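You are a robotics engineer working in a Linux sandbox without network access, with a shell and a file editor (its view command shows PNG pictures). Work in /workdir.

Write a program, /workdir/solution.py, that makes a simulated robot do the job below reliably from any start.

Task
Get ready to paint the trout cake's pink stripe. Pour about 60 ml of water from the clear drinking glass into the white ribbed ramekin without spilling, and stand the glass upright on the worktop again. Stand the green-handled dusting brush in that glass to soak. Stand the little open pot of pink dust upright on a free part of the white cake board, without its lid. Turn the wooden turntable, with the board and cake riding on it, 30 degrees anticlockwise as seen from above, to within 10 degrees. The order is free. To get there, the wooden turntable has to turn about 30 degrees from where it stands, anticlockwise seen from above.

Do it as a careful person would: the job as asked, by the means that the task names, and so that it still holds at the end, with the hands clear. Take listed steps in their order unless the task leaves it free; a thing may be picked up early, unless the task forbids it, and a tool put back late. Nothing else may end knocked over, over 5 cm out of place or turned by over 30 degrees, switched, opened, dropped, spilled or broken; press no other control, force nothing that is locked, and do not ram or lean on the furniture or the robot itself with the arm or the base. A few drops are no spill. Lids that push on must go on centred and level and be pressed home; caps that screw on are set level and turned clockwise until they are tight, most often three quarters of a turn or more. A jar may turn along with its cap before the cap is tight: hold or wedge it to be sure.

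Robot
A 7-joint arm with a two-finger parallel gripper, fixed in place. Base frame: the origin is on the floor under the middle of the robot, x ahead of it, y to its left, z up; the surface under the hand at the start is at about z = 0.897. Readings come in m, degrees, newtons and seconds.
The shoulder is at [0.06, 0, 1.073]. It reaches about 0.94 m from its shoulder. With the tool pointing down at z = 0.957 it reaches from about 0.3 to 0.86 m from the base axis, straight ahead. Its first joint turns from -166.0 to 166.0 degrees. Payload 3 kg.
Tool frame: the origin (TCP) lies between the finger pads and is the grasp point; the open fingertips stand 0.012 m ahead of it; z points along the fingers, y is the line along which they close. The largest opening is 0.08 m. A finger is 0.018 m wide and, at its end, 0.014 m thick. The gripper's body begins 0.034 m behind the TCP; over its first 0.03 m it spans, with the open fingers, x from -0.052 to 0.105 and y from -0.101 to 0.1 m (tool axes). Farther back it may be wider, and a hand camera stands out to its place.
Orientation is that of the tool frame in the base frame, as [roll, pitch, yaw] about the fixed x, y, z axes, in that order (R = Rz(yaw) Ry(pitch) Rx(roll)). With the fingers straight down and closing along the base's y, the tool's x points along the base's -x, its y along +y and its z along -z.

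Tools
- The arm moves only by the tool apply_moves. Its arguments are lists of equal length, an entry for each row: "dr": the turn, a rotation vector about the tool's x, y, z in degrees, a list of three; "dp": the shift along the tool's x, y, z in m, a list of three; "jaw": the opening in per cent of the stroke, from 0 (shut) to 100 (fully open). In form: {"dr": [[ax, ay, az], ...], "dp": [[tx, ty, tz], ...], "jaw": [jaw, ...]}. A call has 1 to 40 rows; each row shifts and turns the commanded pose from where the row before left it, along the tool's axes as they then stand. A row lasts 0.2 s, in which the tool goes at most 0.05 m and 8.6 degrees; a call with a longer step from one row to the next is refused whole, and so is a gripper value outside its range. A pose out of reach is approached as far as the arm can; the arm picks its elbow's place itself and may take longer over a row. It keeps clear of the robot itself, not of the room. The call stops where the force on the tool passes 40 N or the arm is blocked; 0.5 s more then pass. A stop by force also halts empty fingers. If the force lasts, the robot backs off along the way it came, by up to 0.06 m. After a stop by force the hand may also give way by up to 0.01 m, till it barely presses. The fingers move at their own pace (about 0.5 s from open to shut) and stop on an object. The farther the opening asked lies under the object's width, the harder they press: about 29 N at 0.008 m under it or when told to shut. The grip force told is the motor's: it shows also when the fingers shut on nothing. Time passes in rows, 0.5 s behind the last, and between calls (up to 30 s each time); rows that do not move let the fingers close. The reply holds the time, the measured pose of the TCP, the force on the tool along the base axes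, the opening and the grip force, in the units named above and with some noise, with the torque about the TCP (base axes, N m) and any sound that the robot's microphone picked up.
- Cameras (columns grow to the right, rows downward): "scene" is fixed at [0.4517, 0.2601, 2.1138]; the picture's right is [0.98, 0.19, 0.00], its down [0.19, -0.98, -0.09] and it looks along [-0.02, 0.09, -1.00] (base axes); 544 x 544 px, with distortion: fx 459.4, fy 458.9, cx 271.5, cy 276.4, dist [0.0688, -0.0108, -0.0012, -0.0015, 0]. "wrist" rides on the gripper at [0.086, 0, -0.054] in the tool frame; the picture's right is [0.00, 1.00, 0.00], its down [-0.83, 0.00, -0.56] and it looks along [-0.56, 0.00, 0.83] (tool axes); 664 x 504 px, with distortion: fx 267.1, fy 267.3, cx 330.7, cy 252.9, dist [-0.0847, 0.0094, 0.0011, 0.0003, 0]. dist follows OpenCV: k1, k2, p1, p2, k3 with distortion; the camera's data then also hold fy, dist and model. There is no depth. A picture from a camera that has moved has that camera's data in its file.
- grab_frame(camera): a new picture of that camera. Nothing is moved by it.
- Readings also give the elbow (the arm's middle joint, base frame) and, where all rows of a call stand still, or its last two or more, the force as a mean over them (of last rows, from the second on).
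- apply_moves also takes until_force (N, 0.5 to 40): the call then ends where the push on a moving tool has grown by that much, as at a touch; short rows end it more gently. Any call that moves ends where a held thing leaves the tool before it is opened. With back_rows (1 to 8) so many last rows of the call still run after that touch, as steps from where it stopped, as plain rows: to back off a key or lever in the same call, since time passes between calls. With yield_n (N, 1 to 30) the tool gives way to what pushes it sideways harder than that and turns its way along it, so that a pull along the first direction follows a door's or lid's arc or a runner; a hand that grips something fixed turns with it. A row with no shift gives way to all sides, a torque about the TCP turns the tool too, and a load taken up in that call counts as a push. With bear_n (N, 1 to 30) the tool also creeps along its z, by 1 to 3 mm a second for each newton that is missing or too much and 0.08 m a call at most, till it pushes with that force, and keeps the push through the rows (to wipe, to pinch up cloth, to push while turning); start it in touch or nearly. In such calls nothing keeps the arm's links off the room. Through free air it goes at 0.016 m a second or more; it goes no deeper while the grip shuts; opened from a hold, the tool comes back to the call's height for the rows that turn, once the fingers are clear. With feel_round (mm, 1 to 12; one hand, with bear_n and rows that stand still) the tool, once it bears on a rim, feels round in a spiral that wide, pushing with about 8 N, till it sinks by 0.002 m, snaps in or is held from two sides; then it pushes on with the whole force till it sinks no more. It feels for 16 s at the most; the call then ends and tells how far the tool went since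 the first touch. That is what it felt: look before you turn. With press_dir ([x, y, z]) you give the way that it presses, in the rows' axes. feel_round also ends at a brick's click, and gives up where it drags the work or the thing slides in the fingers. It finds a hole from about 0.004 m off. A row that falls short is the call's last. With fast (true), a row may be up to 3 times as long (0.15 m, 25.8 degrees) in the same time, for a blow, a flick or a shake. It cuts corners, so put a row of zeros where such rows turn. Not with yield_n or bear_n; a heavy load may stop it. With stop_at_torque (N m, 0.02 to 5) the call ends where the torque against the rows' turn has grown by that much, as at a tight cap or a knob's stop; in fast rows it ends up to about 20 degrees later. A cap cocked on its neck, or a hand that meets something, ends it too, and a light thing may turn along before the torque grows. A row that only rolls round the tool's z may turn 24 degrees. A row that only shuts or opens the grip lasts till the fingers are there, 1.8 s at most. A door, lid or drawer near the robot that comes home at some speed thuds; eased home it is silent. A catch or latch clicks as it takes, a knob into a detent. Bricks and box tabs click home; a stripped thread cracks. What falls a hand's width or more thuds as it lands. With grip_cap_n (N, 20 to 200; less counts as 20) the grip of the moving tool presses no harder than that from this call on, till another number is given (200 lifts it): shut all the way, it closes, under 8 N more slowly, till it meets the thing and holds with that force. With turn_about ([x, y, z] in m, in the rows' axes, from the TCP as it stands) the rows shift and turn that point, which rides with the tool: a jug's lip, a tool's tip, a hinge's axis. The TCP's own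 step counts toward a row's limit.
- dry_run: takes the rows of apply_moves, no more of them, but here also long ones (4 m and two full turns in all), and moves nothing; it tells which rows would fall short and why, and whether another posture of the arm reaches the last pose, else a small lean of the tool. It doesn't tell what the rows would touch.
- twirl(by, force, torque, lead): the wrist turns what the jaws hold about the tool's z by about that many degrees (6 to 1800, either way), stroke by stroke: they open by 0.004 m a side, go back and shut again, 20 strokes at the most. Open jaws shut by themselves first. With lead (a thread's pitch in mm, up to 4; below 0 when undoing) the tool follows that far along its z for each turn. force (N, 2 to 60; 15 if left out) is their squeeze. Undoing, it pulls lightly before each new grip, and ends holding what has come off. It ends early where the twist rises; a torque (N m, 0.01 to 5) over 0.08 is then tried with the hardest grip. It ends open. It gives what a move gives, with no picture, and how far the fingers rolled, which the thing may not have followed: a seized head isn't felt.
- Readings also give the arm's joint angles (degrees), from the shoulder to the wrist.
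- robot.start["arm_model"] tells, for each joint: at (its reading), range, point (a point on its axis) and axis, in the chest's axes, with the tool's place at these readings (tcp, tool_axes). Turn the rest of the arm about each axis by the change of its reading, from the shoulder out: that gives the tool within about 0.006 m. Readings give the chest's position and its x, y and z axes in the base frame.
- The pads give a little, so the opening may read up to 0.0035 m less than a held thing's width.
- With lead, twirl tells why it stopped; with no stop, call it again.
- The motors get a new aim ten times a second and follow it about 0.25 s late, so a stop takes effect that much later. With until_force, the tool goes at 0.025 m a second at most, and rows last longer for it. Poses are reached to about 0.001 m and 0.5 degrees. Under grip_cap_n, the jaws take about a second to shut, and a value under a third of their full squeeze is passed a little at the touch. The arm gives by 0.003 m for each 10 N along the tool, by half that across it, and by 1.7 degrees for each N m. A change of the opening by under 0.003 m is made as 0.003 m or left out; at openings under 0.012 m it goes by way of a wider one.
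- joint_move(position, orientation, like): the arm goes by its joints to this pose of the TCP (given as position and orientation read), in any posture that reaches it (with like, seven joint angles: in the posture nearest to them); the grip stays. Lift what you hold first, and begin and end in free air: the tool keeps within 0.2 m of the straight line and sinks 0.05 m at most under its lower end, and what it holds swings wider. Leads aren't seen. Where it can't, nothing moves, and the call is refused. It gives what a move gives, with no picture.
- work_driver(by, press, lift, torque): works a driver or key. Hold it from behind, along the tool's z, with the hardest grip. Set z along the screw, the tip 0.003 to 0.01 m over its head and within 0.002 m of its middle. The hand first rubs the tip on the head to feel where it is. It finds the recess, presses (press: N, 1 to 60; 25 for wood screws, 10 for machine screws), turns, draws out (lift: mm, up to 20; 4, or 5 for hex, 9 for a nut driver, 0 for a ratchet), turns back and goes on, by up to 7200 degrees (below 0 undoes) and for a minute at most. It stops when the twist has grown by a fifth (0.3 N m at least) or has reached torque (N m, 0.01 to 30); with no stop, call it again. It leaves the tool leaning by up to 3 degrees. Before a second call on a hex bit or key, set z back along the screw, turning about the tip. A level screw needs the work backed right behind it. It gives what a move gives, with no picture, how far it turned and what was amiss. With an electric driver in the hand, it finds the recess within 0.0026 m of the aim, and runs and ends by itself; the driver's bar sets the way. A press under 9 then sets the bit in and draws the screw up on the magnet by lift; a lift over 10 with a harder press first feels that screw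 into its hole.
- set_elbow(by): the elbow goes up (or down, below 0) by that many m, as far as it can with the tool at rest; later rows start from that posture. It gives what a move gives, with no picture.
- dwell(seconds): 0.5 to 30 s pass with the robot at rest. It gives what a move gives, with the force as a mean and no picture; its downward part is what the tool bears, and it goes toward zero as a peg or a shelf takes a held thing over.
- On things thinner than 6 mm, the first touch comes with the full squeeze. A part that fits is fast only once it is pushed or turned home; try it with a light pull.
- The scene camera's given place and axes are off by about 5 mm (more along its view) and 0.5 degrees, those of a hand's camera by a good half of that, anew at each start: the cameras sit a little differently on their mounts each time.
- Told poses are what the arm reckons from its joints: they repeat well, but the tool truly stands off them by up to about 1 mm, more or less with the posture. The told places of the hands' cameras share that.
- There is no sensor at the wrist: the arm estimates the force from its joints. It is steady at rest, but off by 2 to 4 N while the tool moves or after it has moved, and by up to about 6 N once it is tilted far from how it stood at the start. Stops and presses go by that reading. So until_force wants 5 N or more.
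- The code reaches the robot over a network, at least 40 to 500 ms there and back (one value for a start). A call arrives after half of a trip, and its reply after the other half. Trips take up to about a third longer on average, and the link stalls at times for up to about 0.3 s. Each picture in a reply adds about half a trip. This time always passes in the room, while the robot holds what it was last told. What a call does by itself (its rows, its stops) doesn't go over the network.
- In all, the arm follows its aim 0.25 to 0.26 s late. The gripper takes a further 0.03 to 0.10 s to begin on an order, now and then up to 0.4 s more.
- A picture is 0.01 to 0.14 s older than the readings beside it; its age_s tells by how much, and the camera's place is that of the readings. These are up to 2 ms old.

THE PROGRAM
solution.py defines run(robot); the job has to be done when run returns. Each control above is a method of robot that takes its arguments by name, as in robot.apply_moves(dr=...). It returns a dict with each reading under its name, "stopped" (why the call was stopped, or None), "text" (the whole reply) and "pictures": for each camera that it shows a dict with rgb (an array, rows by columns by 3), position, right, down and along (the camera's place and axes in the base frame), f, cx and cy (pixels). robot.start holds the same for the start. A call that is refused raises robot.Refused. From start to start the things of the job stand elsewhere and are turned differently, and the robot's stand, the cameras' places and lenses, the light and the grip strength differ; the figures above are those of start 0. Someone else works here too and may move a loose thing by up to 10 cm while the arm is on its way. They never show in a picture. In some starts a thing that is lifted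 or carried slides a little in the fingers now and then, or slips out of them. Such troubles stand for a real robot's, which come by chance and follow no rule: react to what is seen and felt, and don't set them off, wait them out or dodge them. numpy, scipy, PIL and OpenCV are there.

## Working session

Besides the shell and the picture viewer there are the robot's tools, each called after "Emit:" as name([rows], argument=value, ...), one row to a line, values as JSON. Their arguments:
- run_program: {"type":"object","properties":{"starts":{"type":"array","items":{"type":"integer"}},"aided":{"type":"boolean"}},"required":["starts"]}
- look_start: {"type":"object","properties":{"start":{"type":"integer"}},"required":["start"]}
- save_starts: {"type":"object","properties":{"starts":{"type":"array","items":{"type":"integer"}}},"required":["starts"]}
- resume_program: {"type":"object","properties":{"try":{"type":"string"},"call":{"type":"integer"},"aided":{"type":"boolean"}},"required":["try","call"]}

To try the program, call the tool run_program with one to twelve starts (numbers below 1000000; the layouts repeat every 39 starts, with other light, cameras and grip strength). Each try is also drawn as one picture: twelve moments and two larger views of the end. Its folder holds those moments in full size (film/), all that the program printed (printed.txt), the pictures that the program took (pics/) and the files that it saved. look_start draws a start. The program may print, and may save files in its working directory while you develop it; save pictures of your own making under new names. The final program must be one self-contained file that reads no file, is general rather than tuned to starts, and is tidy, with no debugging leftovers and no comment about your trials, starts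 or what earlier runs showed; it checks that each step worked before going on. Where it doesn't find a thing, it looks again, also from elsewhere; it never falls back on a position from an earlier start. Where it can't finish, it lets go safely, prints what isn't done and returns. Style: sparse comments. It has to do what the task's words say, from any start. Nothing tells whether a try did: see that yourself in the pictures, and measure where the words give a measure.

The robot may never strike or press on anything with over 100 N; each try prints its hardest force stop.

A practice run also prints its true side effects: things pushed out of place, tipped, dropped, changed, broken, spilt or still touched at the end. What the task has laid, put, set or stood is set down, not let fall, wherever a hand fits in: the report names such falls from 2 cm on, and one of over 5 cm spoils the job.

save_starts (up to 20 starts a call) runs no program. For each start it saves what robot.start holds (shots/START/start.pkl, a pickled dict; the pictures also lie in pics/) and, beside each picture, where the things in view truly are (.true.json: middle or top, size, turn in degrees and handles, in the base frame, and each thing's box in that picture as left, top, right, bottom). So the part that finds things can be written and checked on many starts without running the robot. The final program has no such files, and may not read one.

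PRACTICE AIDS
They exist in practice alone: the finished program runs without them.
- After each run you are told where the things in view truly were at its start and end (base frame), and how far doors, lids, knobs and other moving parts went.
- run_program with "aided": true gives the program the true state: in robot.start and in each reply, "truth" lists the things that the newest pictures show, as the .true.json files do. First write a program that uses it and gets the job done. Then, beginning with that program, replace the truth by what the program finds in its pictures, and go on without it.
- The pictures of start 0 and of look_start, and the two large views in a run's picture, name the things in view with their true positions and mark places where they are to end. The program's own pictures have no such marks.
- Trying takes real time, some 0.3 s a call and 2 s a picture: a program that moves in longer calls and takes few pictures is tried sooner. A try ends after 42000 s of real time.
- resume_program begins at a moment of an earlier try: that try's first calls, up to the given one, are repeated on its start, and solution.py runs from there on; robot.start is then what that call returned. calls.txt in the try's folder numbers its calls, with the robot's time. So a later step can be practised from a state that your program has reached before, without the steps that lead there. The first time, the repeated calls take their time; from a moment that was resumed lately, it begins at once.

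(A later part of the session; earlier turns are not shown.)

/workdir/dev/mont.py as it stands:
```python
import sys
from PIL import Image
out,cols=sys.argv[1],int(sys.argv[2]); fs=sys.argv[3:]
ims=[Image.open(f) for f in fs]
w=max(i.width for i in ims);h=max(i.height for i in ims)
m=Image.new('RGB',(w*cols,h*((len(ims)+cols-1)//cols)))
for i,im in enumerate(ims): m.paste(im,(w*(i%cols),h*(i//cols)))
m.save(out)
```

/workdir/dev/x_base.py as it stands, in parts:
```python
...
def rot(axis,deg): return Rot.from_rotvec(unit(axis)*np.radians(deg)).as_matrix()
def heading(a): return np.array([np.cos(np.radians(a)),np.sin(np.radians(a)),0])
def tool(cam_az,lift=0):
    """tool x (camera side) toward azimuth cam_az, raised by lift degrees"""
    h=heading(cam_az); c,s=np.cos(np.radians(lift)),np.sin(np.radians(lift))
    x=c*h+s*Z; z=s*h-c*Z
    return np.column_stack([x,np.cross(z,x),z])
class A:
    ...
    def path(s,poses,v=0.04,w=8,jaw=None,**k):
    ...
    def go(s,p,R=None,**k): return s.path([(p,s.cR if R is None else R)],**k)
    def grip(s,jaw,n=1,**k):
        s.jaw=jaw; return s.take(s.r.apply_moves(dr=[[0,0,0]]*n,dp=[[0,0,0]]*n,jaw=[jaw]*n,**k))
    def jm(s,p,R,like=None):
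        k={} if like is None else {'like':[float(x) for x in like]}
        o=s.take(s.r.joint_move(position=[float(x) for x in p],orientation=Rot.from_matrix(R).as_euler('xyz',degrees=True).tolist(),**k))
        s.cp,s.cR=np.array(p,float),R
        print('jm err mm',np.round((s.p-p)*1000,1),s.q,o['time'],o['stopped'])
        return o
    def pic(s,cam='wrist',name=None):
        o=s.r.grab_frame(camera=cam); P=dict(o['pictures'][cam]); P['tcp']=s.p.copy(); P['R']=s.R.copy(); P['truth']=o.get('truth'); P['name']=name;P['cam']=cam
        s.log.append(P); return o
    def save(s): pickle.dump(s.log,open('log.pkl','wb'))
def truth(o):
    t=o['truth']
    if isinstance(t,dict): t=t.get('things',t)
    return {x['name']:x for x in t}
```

View /workdir/pics/a.png

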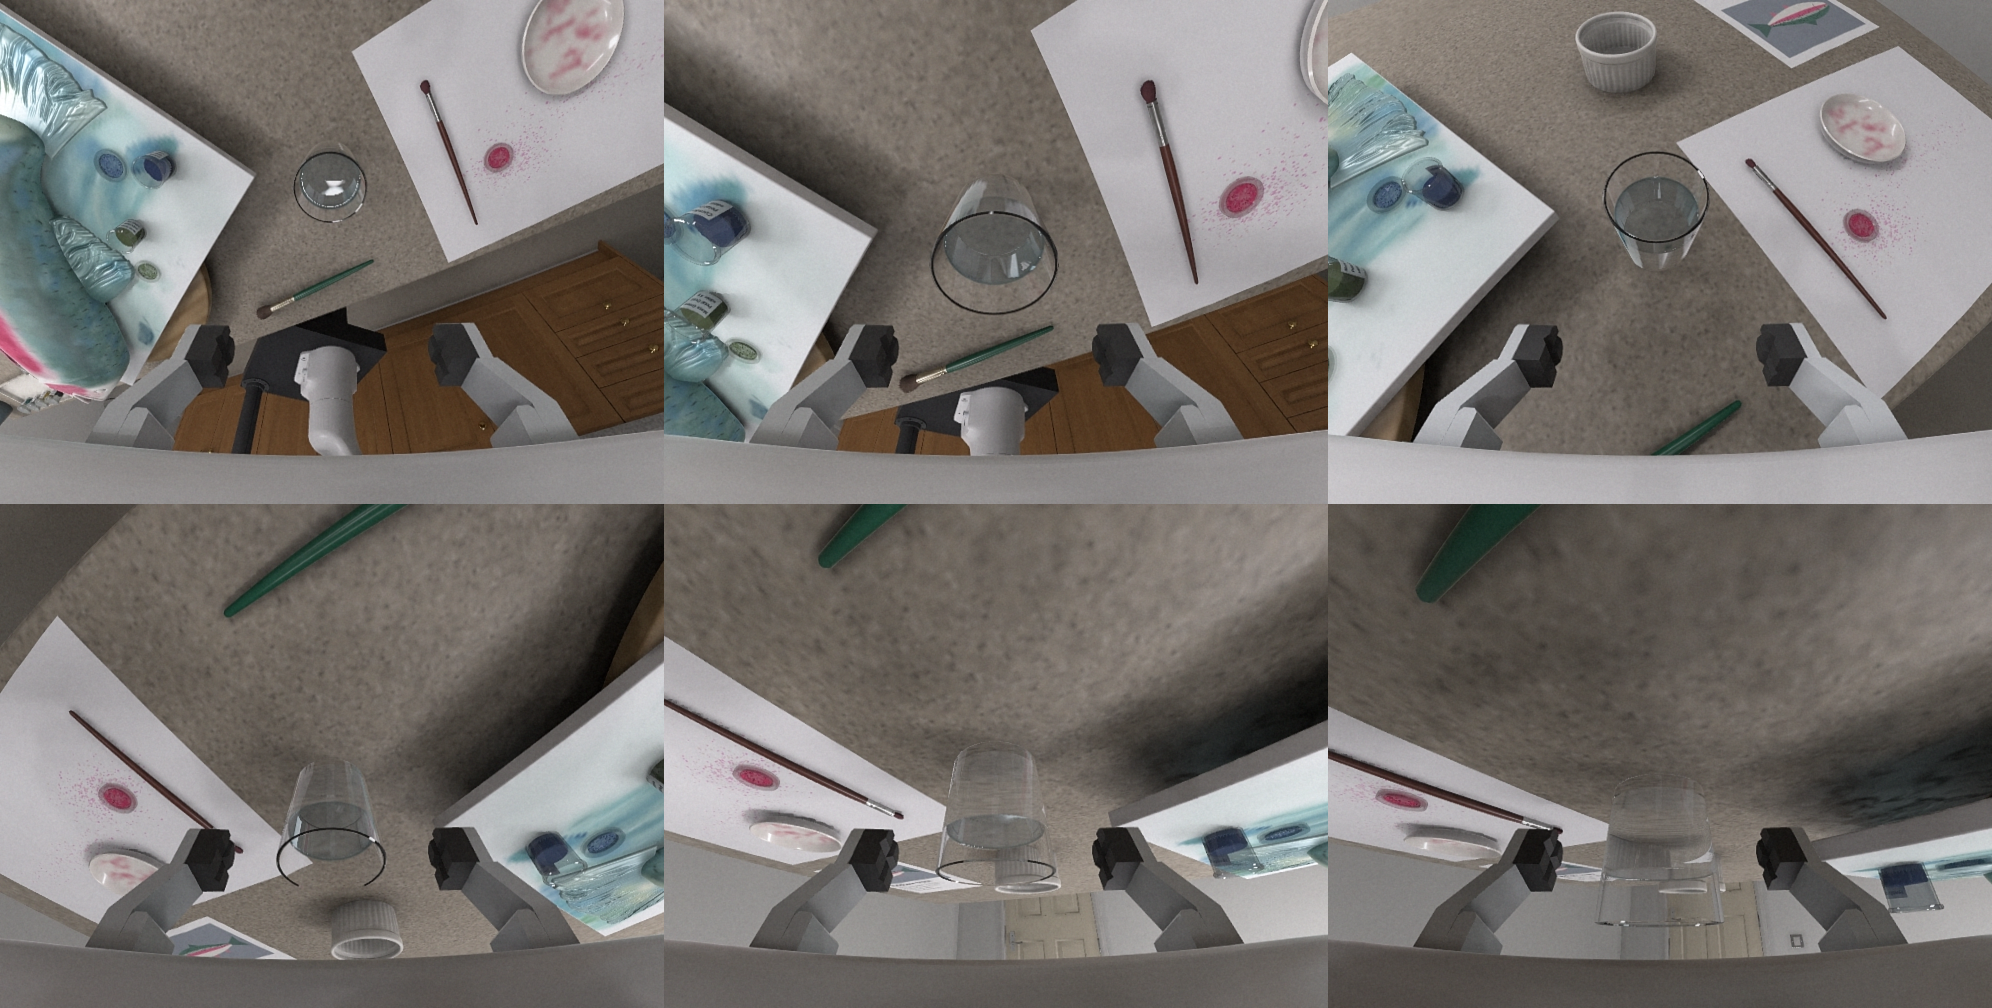

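```bash
cd /workdir && cat > dev/e2.py <<'E'
def run(robot):
    a=A(robot)
    T=truth(robot.start)
    zt=T['water glass']['foot_top_z'][0]
    p0,R0=a.p.copy(),a.R.copy()
    az=35
    R=tool(az,90)
    c=np.array([0.52,0.33,1.65])
    a.jm(c,R); a.pic('scene','top')
    a.jm(c,R@rot([0,0,1],90)); a.pic('scene','side')
    a.jm(c,R@rot([0,0,1],180)); a.pic('scene','under')
    a.jm(p0,R0,[43,-30,0,120,0,90,45])
    o=np.array(T['wooden turntable']['pivot']); o[2]=zt+0.036
    n=T['cake board']['yaw']+90
    P=lambda d,h:o+heading(n+d)*0.185+Z*(0.012+h)
    a.jm(P(0,0.15),tool(n)); a.pic()
    a.grip(0)
    a.go(P(0,0.015)); a.pic()
    r=a.go(P(0,-0.01),v=0.002,until_force=6); print(r['text'])
    h=a.p[2]-P(0,0)[2]
    r=a.path([(P(d,h),tool(n+d)) for d in np.arange(1,16)],bear_n=10); print(r['text'])
    a.pic()
    a.cp,a.cR=a.p.copy(),a.R.copy()
    h=a.p[2]-P(0,0)[2]
    r=a.path([(P(d,h),tool(n+d)) for d in np.arange(16,31)],bear_n=10); print(r['text'])
    a.cp,a.cR=a.p.copy(),a.R.copy()
    a.go(P(30,0.2)); a.pic(); a.pic('scene')
    a.save()
E
cat dev/x_base.py dev/e2.py > solution.py
```

```text
(no output)
```

Emit:
run_program(starts=[0], aided=true)

```text
start 0: the program ran to its end; ended at 31 s after 19 calls; force stops 0; side effects: none; picture: runs/004_start0/film.png
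truly, at the start (base frame, m): water glass middle [0.47, 0.127, 0.934], turned -100.0 degrees; ramekin middle [0.708, 0.073, 0.919], turned 86.0 degrees; dusting brush middle [0.328, 0.26, 0.903], turned 3.0 degrees; pink dust pot middle [0.335, -0.161, 0.911], turned 155.0 degrees; cake board middle [0.576, 0.53, 0.938], turned 116.0 degrees; wooden turntable middle [0.528, 0.55, 0.923], turned to -0.0 degrees (shut 0.0, open 360.0); green pot lid middle [0.481, 0.41, 0.947], turned 111.0 degrees; green dust pot middle [0.531, 0.378, 0.959], turned 32.0 degrees; blue dust pot middle [0.569, 0.292, 0.959], turned 58.0 degrees; blue pot lid middle [0.595, 0.34, 0.947], turned 111.0 degrees
truly, at the end (base frame, m): water glass middle [0.47, 0.127, 0.934], turned -100.0 degrees; ramekin middle [0.708, 0.073, 0.919], turned 86.0 degrees; dusting brush middle [0.328, 0.26, 0.903], turned 3.0 degrees; pink dust pot middle [0.335, -0.161, 0.911], turned 155.0 degrees; cake board middle [0.58, 0.556, 0.938], turned 145.0 degrees; wooden turntable middle [0.528, 0.55, 0.923], turned to 29.8 degrees (shut 0.0, open 360.0); green pot lid middle [0.557, 0.405, 0.947], turned 141.0 degrees; trout cake middle [0.571, 0.548, 0.984], turned 145.0 degrees; green dust pot middle [0.616, 0.402, 0.959], turned 61.0 degrees; blue dust pot middle [0.692, 0.347, 0.959], turned 87.0 degrees; blue pot lid middle [0.691, 0.401, 0.947], turned 140.0 degrees; flat brush middle [0.42, 0.022, 0.9], turned -83.0 degrees
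truly, parts that move: wooden turntable turns from 0 (shut) to 360 (open) degrees: -0 at the start, -0.1 to 29.8 on the way, 29.8 at the end
ly determine all angles.
jm err mm [-0.2 -0.3  0.2] [  58.9  -15.3  -20.    91.2  -20.8   13.8 -164.8] 5.8 None
jm err mm [ 0.2  0.1 -0.4] [ 23.5 -14.6  10.4  92.1   7.9  12.1 -95.1] 8.4 None
jm err mm [-0.4  0.3  0.4] [ 19.6 -14.8  13.7  91.8  10.   12.8  -6.2] 11.4 None
jm err mm [-0.4 -0.4  0. ] [ 46.9 -31.8   2.  121.7   1.2  90.3  48.5] 14.4 None
jm err mm [-0.6  0.4 -0.4] [ 5.070e+01  8.000e-01  6.600e+00  1.141e+02 -1.000e-01  6.520e+01
  3.120e+01] 16.1 None
err mm [ 0.5 -0.1  0.3] deg 0.14 [ 50.    9.7   7.3 123.9  -1.6  46.5  32.3] [-0.7, -0.7, 0.0] 0.0
STOP stopped in row 10: the force on the tool changed by as much as was asked; the commanded pose now lies on the row's line, as far along as the tool got
time: 21.6
position: [0.362, 0.4689, 0.945]
orientation: [-180.0, 0.0, -153.9]
wrist_force: [0.1, -1.8, 1.4]
torque: [0.24, 0.06, -0.08]
grip_width: 0.0
gripper_force: 23.0
joint angles: [50.0, 11.1, 7.3, 124.3, -1.9, 44.7, 32.5]
elbow: [0.143, 0.115, 1.3668]
joints allow a turn about the tool's z of: [90.0, -280.0]
chest position: [0.0, -0.0, 1.0728]
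chest axes: [[1.0, 0.0, 0.0], [0.0, 1.0, 0.0], [0.0, 0.0, 1.0]]
stopped in row 10: the force on the tool changed by as much as was asked; the commanded pose now lies on the row's line, as far along as the tool got
err mm [-0.3  1.1  0.1] deg 0.22 [ 45.5   8.5   7.1 128.   -1.3  43.3  12.4] [-0.3, 1.5, 10.5] 0.0
time: 25.3
position: [0.3881, 0.4297, 0.9451]
orientation: [179.8, 0.1, -139.0]
wrist_force: [-0.3, 1.5, 10.5]
torque: [-0.11, -0.17, -0.08]
grip_width: 0.0
gripper_force: 22.9
joint angles: [45.5, 8.5, 7.1, 128.0, -1.3, 43.3, 12.4]
elbow: [0.142, 0.098, 1.373]
joints allow a turn about the tool's z of: [110.0, -220.0]
chest position: [-0.0001, -0.0001, 1.0728]
chest axes: [[1.0, 0.0, 0.0001], [0.0, 1.0, 0.0001], [-0.0001, -0.0001, 1.0]]
err mm [0.4 0.4 0. ] deg 0.32 [ 41.1   8.2   6.4 128.4  -1.2  43.2  -7.7] [0.2, 3.0, 8.6] 0.0
time: 29.2
position: [0.4249, 0.397, 0.9451]
orientation: [-180.0, 0.3, -124.1]
wrist_force: [0.2, 3.0, 8.6]
torque: [-0.17, -0.14, -0.13]
grip_width: 0.0
gripper_force: 22.7
joint angles: [41.1, 8.2, 6.4, 128.4, -1.2, 43.2, -7.7]
elbow: [0.1491, 0.09, 1.3742]
joints allow a turn about the tool's z of: [130.0, -200.0]
chest position: [0.0, -0.0, 1.0728]
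chest axes: [[1.0, 0.0, 0.0], [0.0, 1.0, 0.0], [0.0, 0.0, 1.0]]
err mm [-1.1 -0.5 -4.6] deg 0.58 [ 39.9  -4.1   7.4 113.1   0.2  71.1  -8.7] [0.1, -0.5, 0.9] 0.0
```

```bash
cd /workdir && cat > dev/cam.py <<'E'
import numpy as np, cv2, pickle
def proj(P,X):
    R=np.array([P['right'],P['down'],P['along']]); c=(np.asarray(X,float)-P['position'])@R.T
    x,y=c[...,0]/c[...,2],c[...,1]/c[...,2]; k1,k2,p1,p2,k3=P['dist']; r=x*x+y*y; g=1+k1*r+k2*r*r+k3*r**3
    return np.stack([P['f']*(x*g+2*p1*x*y+p2*(r+2*x*x))+P['cx'],P['fy']*(y*g+p1*(r+2*y*y)+2*p2*x*y)+P['cy']],-1)
E
cat > dev/v1.py <<'E'
from cam import *
L=pickle.load(open('/workdir/runs/004_start0/log.pkl','rb'))
out=[]
for P,ax in zip(L[:3],(1,0,1)):
    u=np.arange(-0.15,0.15,0.0005); z=np.arange(-0.35,0.05,0.0005)
    U,Zz=np.meshgrid(u,z)
    X=P['tcp']+U[...,None]*P['R'][:,ax]+Zz[...,None]*P['R'][:,2]
    m=proj(P,X).astype(np.float32)
    im=cv2.remap(P['rgb'],m[...,0],m[...,1],cv2.INTER_CUBIC)
    for k in range(0,800,100):
        cv2.line(im,(0,k),(600,k),(255,255,0),1); cv2.putText(im,'%.2f'%z[k],(0,k+12),0,0.45,(255,0,0))
    for k in range(0,600,100):
        cv2.line(im,(k,0),(k,800),(255,255,0),1); cv2.putText(im,'%.2f'%u[k],(k,790),0,0.45,(255,0,0))
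    out.append(im)
cv2.imwrite('/workdir/pics/a.png',np.hstack(out)[...,::-1])
E
cd dev; python3 v1.py
```

```text
(no output)
```

View /workdir/pics/a.png

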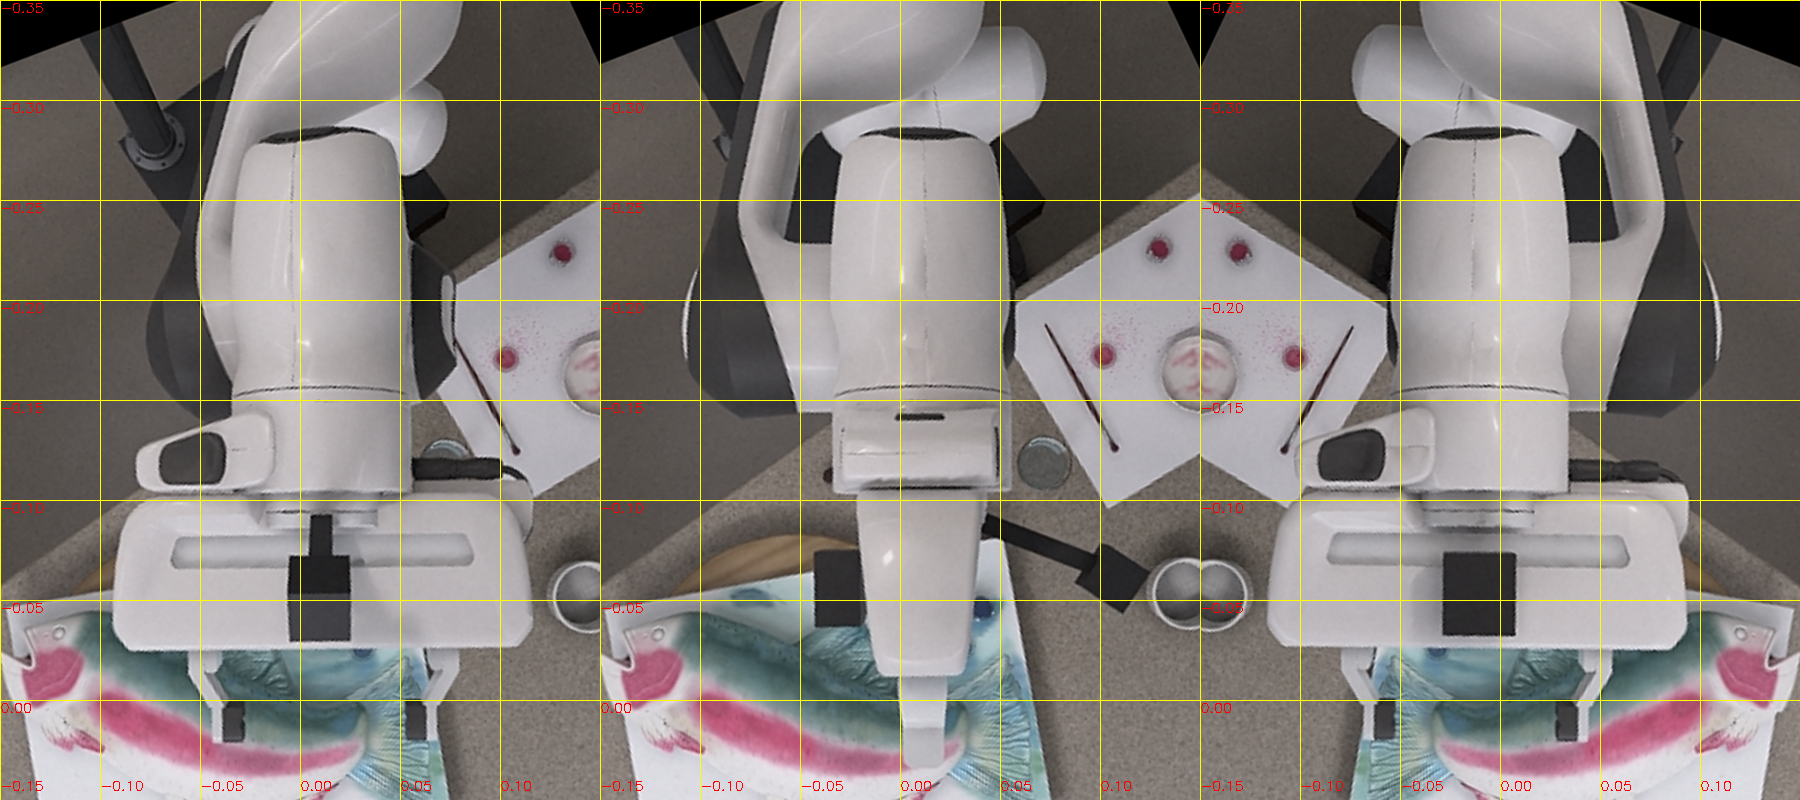

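```bash
cd /workdir/dev && cat >> cam.py <<'E'
import json
def shot(s):
    d=pickle.load(open(f'/workdir/shots/{s}/start.pkl','rb')); T={}
    for c in ('wrist','scene'):
        for t in json.load(open(f'/workdir/shots/{s}/pics/000_{c}.true.json'))['things']: T[t['name']]=t
    return d,T
def heading(a): return np.array([np.cos(np.radians(a)),np.sin(np.radians(a)),0])
E
cat > v2.py <<'E'
from cam import *
out=[]
for s in (0,1,5,20,32,38):
    d,T=shot(s); P=d['pictures']['scene']; b=T['cake board']
    c=np.array(b['centre'])+[0,0,0.006]
    U,V=np.meshgrid(np.arange(-0.3,0.3,0.001),np.arange(0.27,-0.23,-0.001))
    X=c+U[...,None]*heading(b['yaw'])+V[...,None]*heading(b['yaw']+90)
    m=proj(P,X).astype(np.float32)
    im=cv2.remap(P['rgb'],m[...,0],m[...,1],cv2.INTER_CUBIC)
    for k in range(0,600,100):
        for j in range(70,500,100): cv2.drawMarker(im,(k,j),(255,0,0),0,6)
    out.append(im)
cv2.imwrite('/workdir/pics/a.png',np.vstack([np.hstack(out[:3]),np.hstack(out[3:])])[...,::-1])
E
python3 v2.py
```

```text
(no output)
```

View /workdir/pics/a.png

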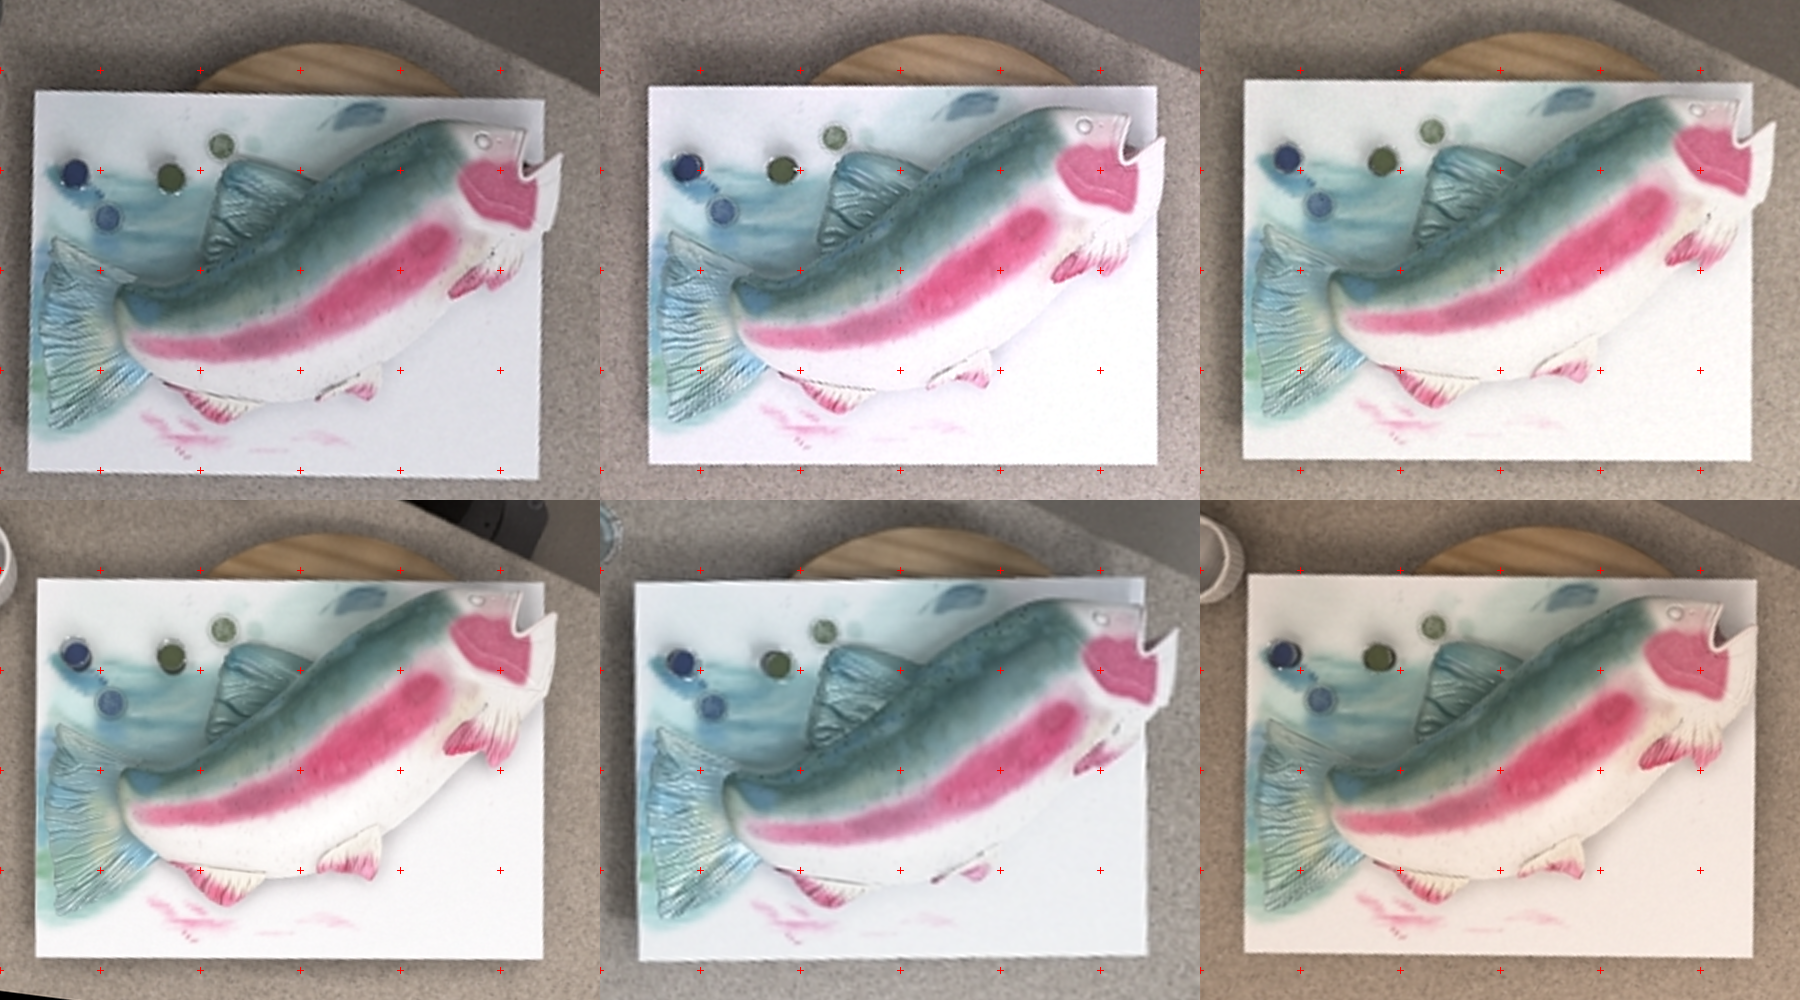

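```bash
cd /workdir && cat > dev/e3.py <<'E'
def run(robot):
    a=A(robot)
    T=truth(robot.start)
    zt=T['water glass']['foot_top_z'][0]
    g=np.array(T['water glass']['centre']); g[2]=zt+0.0755
    k=np.array(T['ramekin']['centre']); k[2]=zt+0.046
    az=np.degrees(np.arctan2(g[1],g[0]-0.06))
    R=tool(az,35)
    tcp=g-Z*0.016-heading(az)*0.002
    a.jm(tcp+Z*0.15,R,[az,0,0,140,0,20,-180]); a.pic()
    a.go(tcp+Z*0.06); a.pic()
    a.go(tcp,v=0.01); a.pic()
    o=a.grip(0,3); print(o['grip_width'],o['gripper_force'])
    a.go(tcp+Z*0.1,v=0.01); o=a.pic(); print(truth(o)['water glass'])
    phi=50
    azk=np.degrees(np.arctan2(k[1],k[0]-0.06))
    chi=azk-85
    def pose(th,h,back=0.012):
        d=heading(chi)
        G=rot(np.cross(Z,d),th)@rot(Z,chi+phi-az)
        lip0=g+heading(az-phi)*0.034
        lip=k-d*back+Z*h
        return lip+G@(tcp-lip0),G@R
    a.path([pose(0,0.1)],v=0.015,w=3); o=a.pic(); print(truth(o)['water glass'])
    hh=lambda th:min(0.1,0.012+0.034/np.tan(np.radians(th+6)))
    last=0
    for th in (25,35,45,55,62):
        a.path([pose(t,hh(t)) for t in np.arange(last+1,th+0.1,1)]); last=th
        o=a.pic(); print(th,truth(o)['water glass'],truth(o).get('ramekin'),a.o['torque'])
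    a.pic('scene')
    a.path([pose(t,hh(t)) for t in np.arange(last,-0.1,-2)]); o=a.pic(); print(truth(o)['water glass'])
    a.go(tcp+Z*0.1,R,v=0.015,w=3); a.pic()
    a.go(tcp+Z*0.005,v=0.01)
    o=a.go(tcp-Z*0.005,v=0.001,until_force=5); print(o['text'])
    a.grip(100,3); a.pic()
    a.go(tcp+Z*0.1,v=0.02); a.pic()
    a.go(k+Z*0.06,tool(azk,30)); a.pic()
    a.save()
E
cat dev/x_base.py dev/e3.py > solution.py
```

```text
(no output)
```

Emit:
run_program(starts=[0], aided=true)

```text
start 0: the program ran to its end; ended at 56 s after 34 calls; force stops 0; side effects: none; picture: runs/005_start0/film.png
truly, at the start (base frame, m): water glass middle [0.47, 0.127, 0.934], turned -100.0 degrees; ramekin middle [0.708, 0.073, 0.919], turned 86.0 degrees; dusting brush middle [0.328, 0.26, 0.903], turned 3.0 degrees; pink dust pot middle [0.335, -0.161, 0.911], turned 155.0 degrees; cake board middle [0.576, 0.53, 0.938], turned 116.0 degrees; wooden turntable middle [0.528, 0.55, 0.923], turned to -0.0 degrees (shut 0.0, open 360.0); green pot lid middle [0.481, 0.41, 0.947], turned 111.0 degrees; green dust pot middle [0.531, 0.378, 0.959], turned 32.0 degrees; blue dust pot middle [0.569, 0.292, 0.959], turned 58.0 degrees; blue pot lid middle [0.595, 0.34, 0.947], turned 111.0 degrees
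truly, at the end (base frame, m): ramekin middle [0.708, 0.073, 0.919], turned 86.0 degrees; dusting brush middle [0.328, 0.26, 0.903], turned 3.0 degrees; pink dust pot middle [0.335, -0.161, 0.911], turned 155.0 degrees; cake board middle [0.576, 0.53, 0.938], turned 116.0 degrees; wooden turntable middle [0.528, 0.55, 0.923], turned to -0.0 degrees (shut 0.0, open 360.0); blue dust pot middle [0.569, 0.292, 0.959], turned 58.0 degrees; flat brush middle [0.42, 0.022, 0.9], turned -83.0 degrees; trout print middle [0.77, -0.198, 0.897], its own corners [[0.924, -0.284, 0.897], [0.892, -0.07, 0.897], [0.616, -0.112, 0.897], [0.648, -0.325, 0.897]], 100% lying open; blue pot lid middle [0.595, 0.34, 0.947], turned 111.0 degrees; mixing dish middle [0.495, -0.11, 0.904], turned 91.0 degrees; work sheet middle [0.44, -0.126, 0.897], its own corners [[0.6, -0.314, 0.897], [0.568, 0.085, 0.897], [0.279, 0.062, 0.897], [0.311, -0.337, 0.897]], 100% lying open; green dust pot middle [0.531, 0.378, 0.959], turned 32.0 degrees; green pot lid middle [0.481, 0.41, 0.947], turned 111.0 degrees
truly, parts that move: wooden turntable turns from 0 (shut) to 360 (open) degrees: -0 at the start, -0 to -0 on the way, -0 at the end
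, 0.978], 'size': [0.068, 0.066, 0.075], 'yaw': -152.0, 'tilt': 45, 'foot_top_z': [0.921, 1.036]} {'name': 'ramekin', 'centre': [0.708, 0.073, 0.919], 'size': [0.09, 0.088, 0.046], 'yaw': 86.0, 'tilt': 0, 'foot_top_z': [0.896, 0.942]} [-0.03, -0.08, -0.08]
err mm [ 0.6  0.6 -0.7] deg 0.19 [ -38.6   21.4   48.6  119.8   37.2   24.9 -165.2] [-1.0, 0.2, -1.6] 0.0661
55 {'name': 'water glass', 'centre': [0.696, 0.133, 0.978], 'size': [0.068, 0.066, 0.075], 'yaw': -155.0, 'tilt': 55, 'foot_top_z': [0.92, 1.035]} {'name': 'ramekin', 'centre': [0.708, 0.073, 0.919], 'size': [0.09, 0.088, 0.046], 'yaw': 86.0, 'tilt': 0, 'foot_top_z': [0.896, 0.942]} [-0.04, -0.01, -0.17]
err mm [ 0.4 -0.2 -1. ] deg 0.21 [ -44.7   25.    53.8  118.8   41.6   27.7 -169. ] [-2.1, 1.0, -2.2] 0.0661
62 {'name': 'water glass', 'centre': [0.696, 0.131, 0.978], 'size': [0.068, 0.066, 0.075], 'yaw': -157.0, 'tilt': 62, 'foot_top_z': [0.921, 1.034]} {'name': 'ramekin', 'centre': [0.708, 0.073, 0.919], 'size': [0.09, 0.088, 0.046], 'yaw': 86.0, 'tilt': 0, 'foot_top_z': [0.896, 0.942]} [-0.09, -0.11, -0.26]
err mm [ 0.4  0.3 -0.6] deg 0.13 [  1.   11.6  12.2 118.1 -50.3  32.7 -99.8] [-1.7, -0.7, -0.9] 0.0661
{'name': 'water glass', 'centre': [0.699, 0.117, 1.004], 'size': [0.068, 0.066, 0.075], 'yaw': -146.0, 'tilt': 0, 'foot_top_z': [0.966, 1.042]}
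err mm [ 0.   1.  -2.2] deg 0.21 [  25.9  -31.4  -13.2  165.5  -23.    10.9 -163.5] [0.2, -0.4, -3.0] 0.0661
err mm [ 0.9  1.  -2. ] deg 0.21 [   1.1  -12.4    9.1  168.5  -26.5  -12.5 -158.7] [-3.0, 0.6, -0.9] 0.0661
STOP stopped in row 7: the force on the tool changed by as much as was asked; the commanded pose now lies on the row's line, as far along as the tool got
time: 50.1
position: [0.469, 0.1275, 0.9553]
orientation: [179.9, -35.0, 17.1]
wrist_force: [-1.4, 0.3, 2.4]
torque: [-0.16, 0.17, -0.06]
grip_width: 0.0661
gripper_force: 28.6
joint angles: [-0.7, -11.6, 11.2, 168.5, -25.4, -13.2, -159.5]
elbow: [0.076, 0.0162, 1.3991]
joints allow a turn about the tool's z of: [360.0, -100.0]
chest position: [0.0, -0.0, 1.0728]
chest axes: [[1.0, 0.0, 0.0], [0.0, 1.0, 0.0], [0.0, 0.0, 1.0]]
stopped in row 7: the force on the tool changed by as much as was asked; the commanded pose now lies on the row's line, as far along as the tool got
err mm [-0.9 -0.1 -0.2] deg 0.14 [  28.6  -32.2  -16.8  165.1  -27.9   12.3 -160.1] [-1.3, 0.0, -1.7] 0.08
err mm [ 0.2 -0.2 -0.2] deg 0.21 [  38.1   15.2  -30.5  123.5   24.    14.3 -197.6] [-2.7, -1.1, 0.1] 0.08
```

```bash
cd /workdir/runs/005_start0; cut -c1-170 printed.txt | head -20; ls pics | grep png | tr '\n' ' '; cd pics; f=($(ls *wrist.png)); python3 /workdir/dev/mont.py /workdir/pics/a.png 3 ${f[2]} ${f[4]} ${f[5]} ${f[7]} ${f[8]} ${f[10]} ${f[11]} ${f[12]} ${f[15]}
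```

```text
jm err mm [ 0.1 -0.3 -0.5] [  27.   -37.9  -12.   161.5  -17.1   21.5 -168.1] 5.8 None
err mm [-0.4 -0.  -0.1] deg 0.13 [  21.8  -24.8  -10.2  167.7  -22.3    2.2 -164. ] [-0.7, 0.0, -0.2] 0.08
err mm [ 0.3  0.6 -0.3] deg 0.13 [   3.6  -11.7    7.5  168.9  -22.2  -13.  -162.7] [-1.5, 0.0, 1.2] 0.08
0.0661 28.9
err mm [ 0.1  0.4 -0.2] deg 0.10 [  27.1  -31.8  -14.8  165.2  -23.9   11.8 -163.2] [-1.3, 0.7, -5.0] 0.0661
{'name': 'water glass', 'centre': [0.47, 0.127, 1.034], 'size': [0.068, 0.066, 0.075], 'yaw': -100.0, 'tilt': 0, 'foot_top_z': [0.996, 1.071]}
err mm [ 0.8  0.5 -0.1] deg 0.27 [   1.5   11.6   11.6  118.1  -49.9   32.5 -100.4] [-2.0, -1.9, -2.4] 0.0661
{'name': 'water glass', 'centre': [0.7, 0.117, 1.004], 'size': [0.068, 0.066, 0.075], 'yaw': -145.0, 'tilt': 0, 'foot_top_z': [0.966, 1.042]}
err mm [ 0.5 -0.5 -0.3] deg 0.13 [ -11.4   12.7   22.1  122.2   -8.8   20.1 -129. ] [-2.3, 0.5, -2.2] 0.0661
25 {'name': 'water glass', 'centre': [0.697, 0.129, 0.99], 'size': [0.068, 0.066, 0.075], 'yaw': -147.0, 'tilt': 25, 'foot_top_z': [0.938, 1.043]} {'name': 'ramekin', 'ce
err mm [ 0.1  0.4 -0.5] deg 0.22 [ -20.8   15.    31.9  122.4   10.1   19.1 -143.7] [-0.9, -1.0, -1.8] 0.0661
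35 {'name': 'water glass', 'centre': [0.696, 0.132, 0.981], 'size': [0.068, 0.066, 0.075], 'yaw': -149.0, 'tilt': 35, 'foot_top_z': [0.925, 1.037]} {'name': 'ramekin', 'c
err mm [ 0.5  0.1 -0.5] deg 0.21 [ -30.4   17.8   41.3  121.4   25.6   21.1 -156.1] [-0.8, -0.6, -3.2] 0.0661
45 {'name': 'water glass', 'centre': [0.696, 0.133, 0.978], 'size': [0.068, 0.066, 0.075], 'yaw': -152.0, 'tilt': 45, 'foot_top_z': [0.921, 1.036]} {'name': 'ramekin', 'c
err mm [ 0.6  0.6 -0.7] deg 0.19 [ -38.6   21.4   48.6  119.8   37.2   24.9 -165.2] [-1.0, 0.2, -1.6] 0.0661
55 {'name': 'water glass', 'centre': [0.696, 0.133, 0.978], 'size': [0.068, 0.066, 0.075], 'yaw': -155.0, 'tilt': 55, 'foot_top_z': [0.92, 1.035]} {'name': 'ramekin', 'ce
err mm [ 0.4 -0.2 -1. ] deg 0.21 [ -44.7   25.    53.8  118.8   41.6   27.7 -169. ] [-2.1, 1.0, -2.2] 0.0661
62 {'name': 'water glass', 'centre': [0.696, 0.131, 0.978], 'size': [0.068, 0.066, 0.075], 'yaw': -157.0, 'tilt': 62, 'foot_top_z': [0.921, 1.034]} {'name': 'ramekin', 'c
err mm [ 0.4  0.3 -0.6] deg 0.13 [  1.   11.6  12.2 118.1 -50.3  32.7 -99.8] [-1.7, -0.7, -0.9] 0.0661
{'name': 'water glass', 'centre': [0.699, 0.117, 1.004], 'size': [0.068, 0.066, 0.075], 'yaw': -146.0, 'tilt': 0, 'foot_top_z': [0.966, 1.042]}
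000_scene.png 000_wrist.png 003_wrist.png 005_wrist.png 007_wrist.png 011_wrist.png 014_wrist.png 017_wrist.png 019_wrist.png 022_wrist.png 024_wrist.png 026_wrist.png 028_scene.png 031_wrist.png 033_wrist.png 038_wrist.png 041_wrist.png 043_wrist.png 
```

View /workdir/pics/a.png

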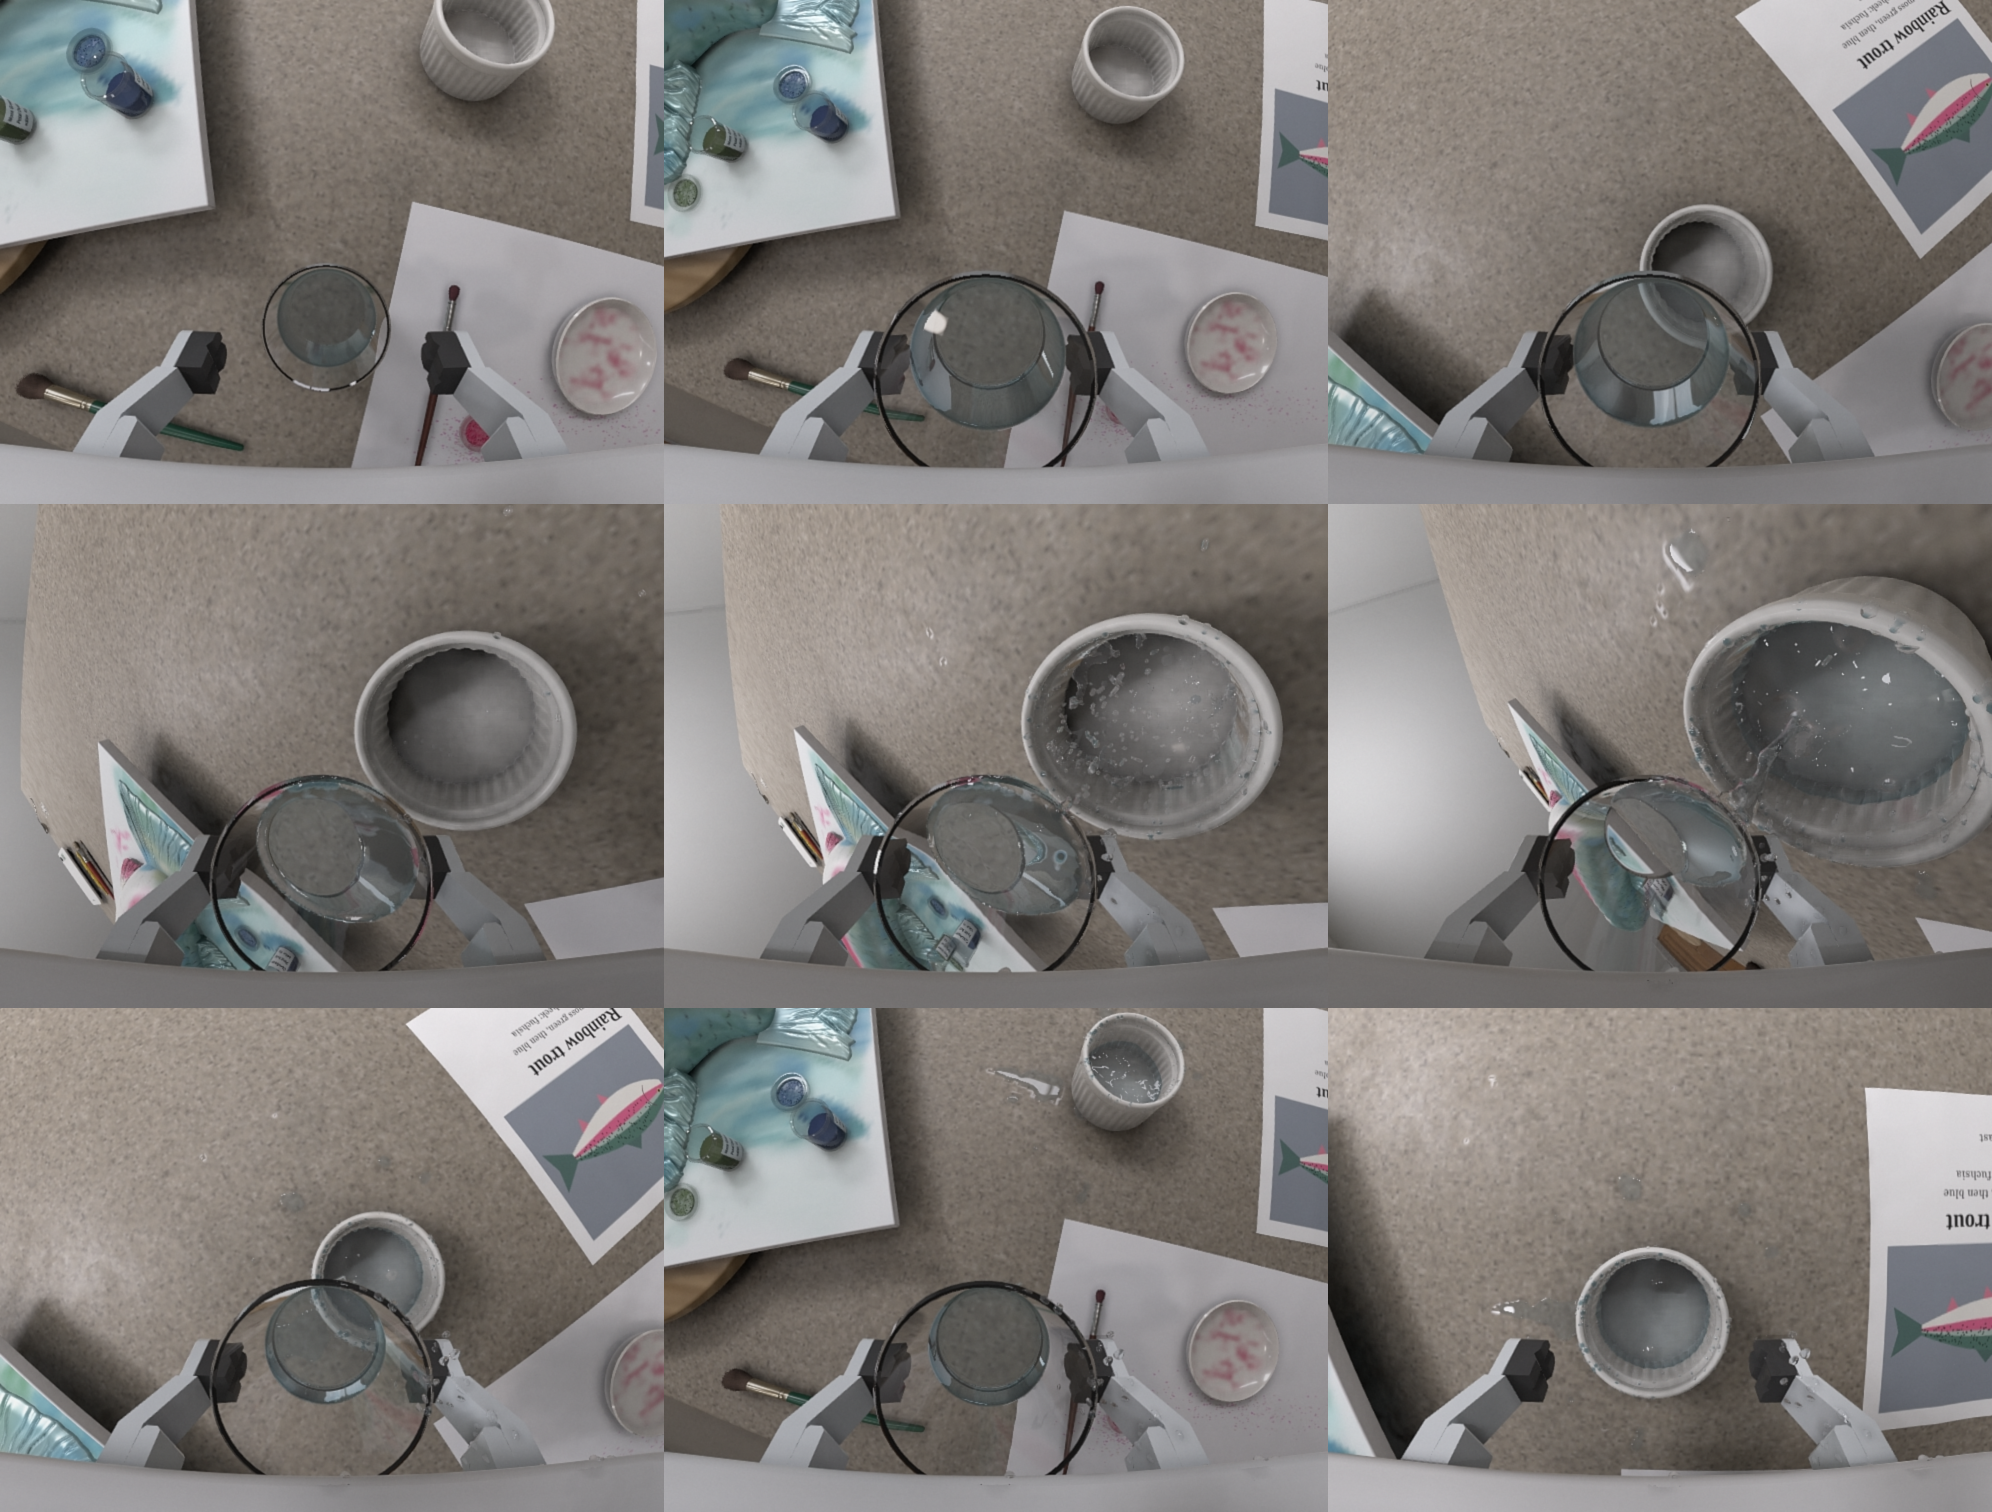

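```bash
cd /workdir && cat > dev/e4.py <<'E'
def run(robot):
    a=A(robot)
    T=truth(robot.start)
    zt=T['water glass']['foot_top_z'][0]
    g=np.array(T['water glass']['centre']); g[2]=zt+0.0755
    k=np.array(T['ramekin']['centre']); k[2]=zt+0.046
    az=np.degrees(np.arctan2(g[1],g[0]-0.06))
    a.jm(g+Z*0.2,tool(az+180,0)); a.pic(name='cal')
    a.jm(g+Z*0.15,tool(az+90,20),[az,0,0,140,0,20,-90]); a.pic(name='cal')
    a.jm(g+Z*0.1+heading(az)*0.05,tool(az,0),[az,0,0,140,0,20,-180]); a.pic(name='cal')
    a.go(g+Z*0.04+heading(az)*0.03); a.pic(name='cal')
    R=tool(az,35)
    tcp=g-Z*0.016-heading(az)*0.002
    a.jm(tcp+Z*0.15,R,[az,0,0,140,0,20,-180]); a.pic(name='cal')
    a.go(tcp+Z*0.06); a.pic(name='cal')
    a.go(tcp,v=0.01); a.pic(name='open')
    o=a.grip(0,3); print(o['grip_width'],o['gripper_force'])
    a.go(tcp+Z*0.1,v=0.01); o=a.pic(name='full')
    phi=40
    k=k+[0,-0.15,0]
    azk=np.degrees(np.arctan2(k[1],k[0]-0.06))
    chi=azk-60
    def pose(th,h,back=0.012):
        d=heading(chi)
        G=rot(np.cross(Z,d),th)@rot(Z,chi+phi-az)
        lip0=g+heading(az-phi)*0.034
        lip=k-d*back+Z*h
        return lip+G@(tcp-lip0),G@R
    a.path([pose(0,0.1)],v=0.015,w=3); o=a.pic(name='full')
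    hh=lambda th:min(0.1,0.03+0.034/np.tan(np.radians(th+6)))
    ths=list(np.arange(2.5,55.1,2.5))+[55]*4+[52,46,40,34,28,22,16,10,5,2,0]
    a.path([pose(t,hh(t)) for t in ths]); a.grip(0,5); o=a.pic(name='after')
    a.go(tcp+Z*0.1,R,v=0.015,w=3); a.pic(name='after')
    a.go(tcp+Z*0.005,v=0.01)
    o=a.go(tcp-Z*0.005,v=0.001,until_force=5)
    a.grip(100,3)
    a.go(tcp+Z*0.06,v=0.02); a.pic(name='end')
    a.go(g+Z*0.04+heading(az)*0.03,tool(az,0)); a.pic(name='end')
    a.save()
E
cat dev/x_base.py dev/e4.py > solution.py
```

```text
(no output)
```

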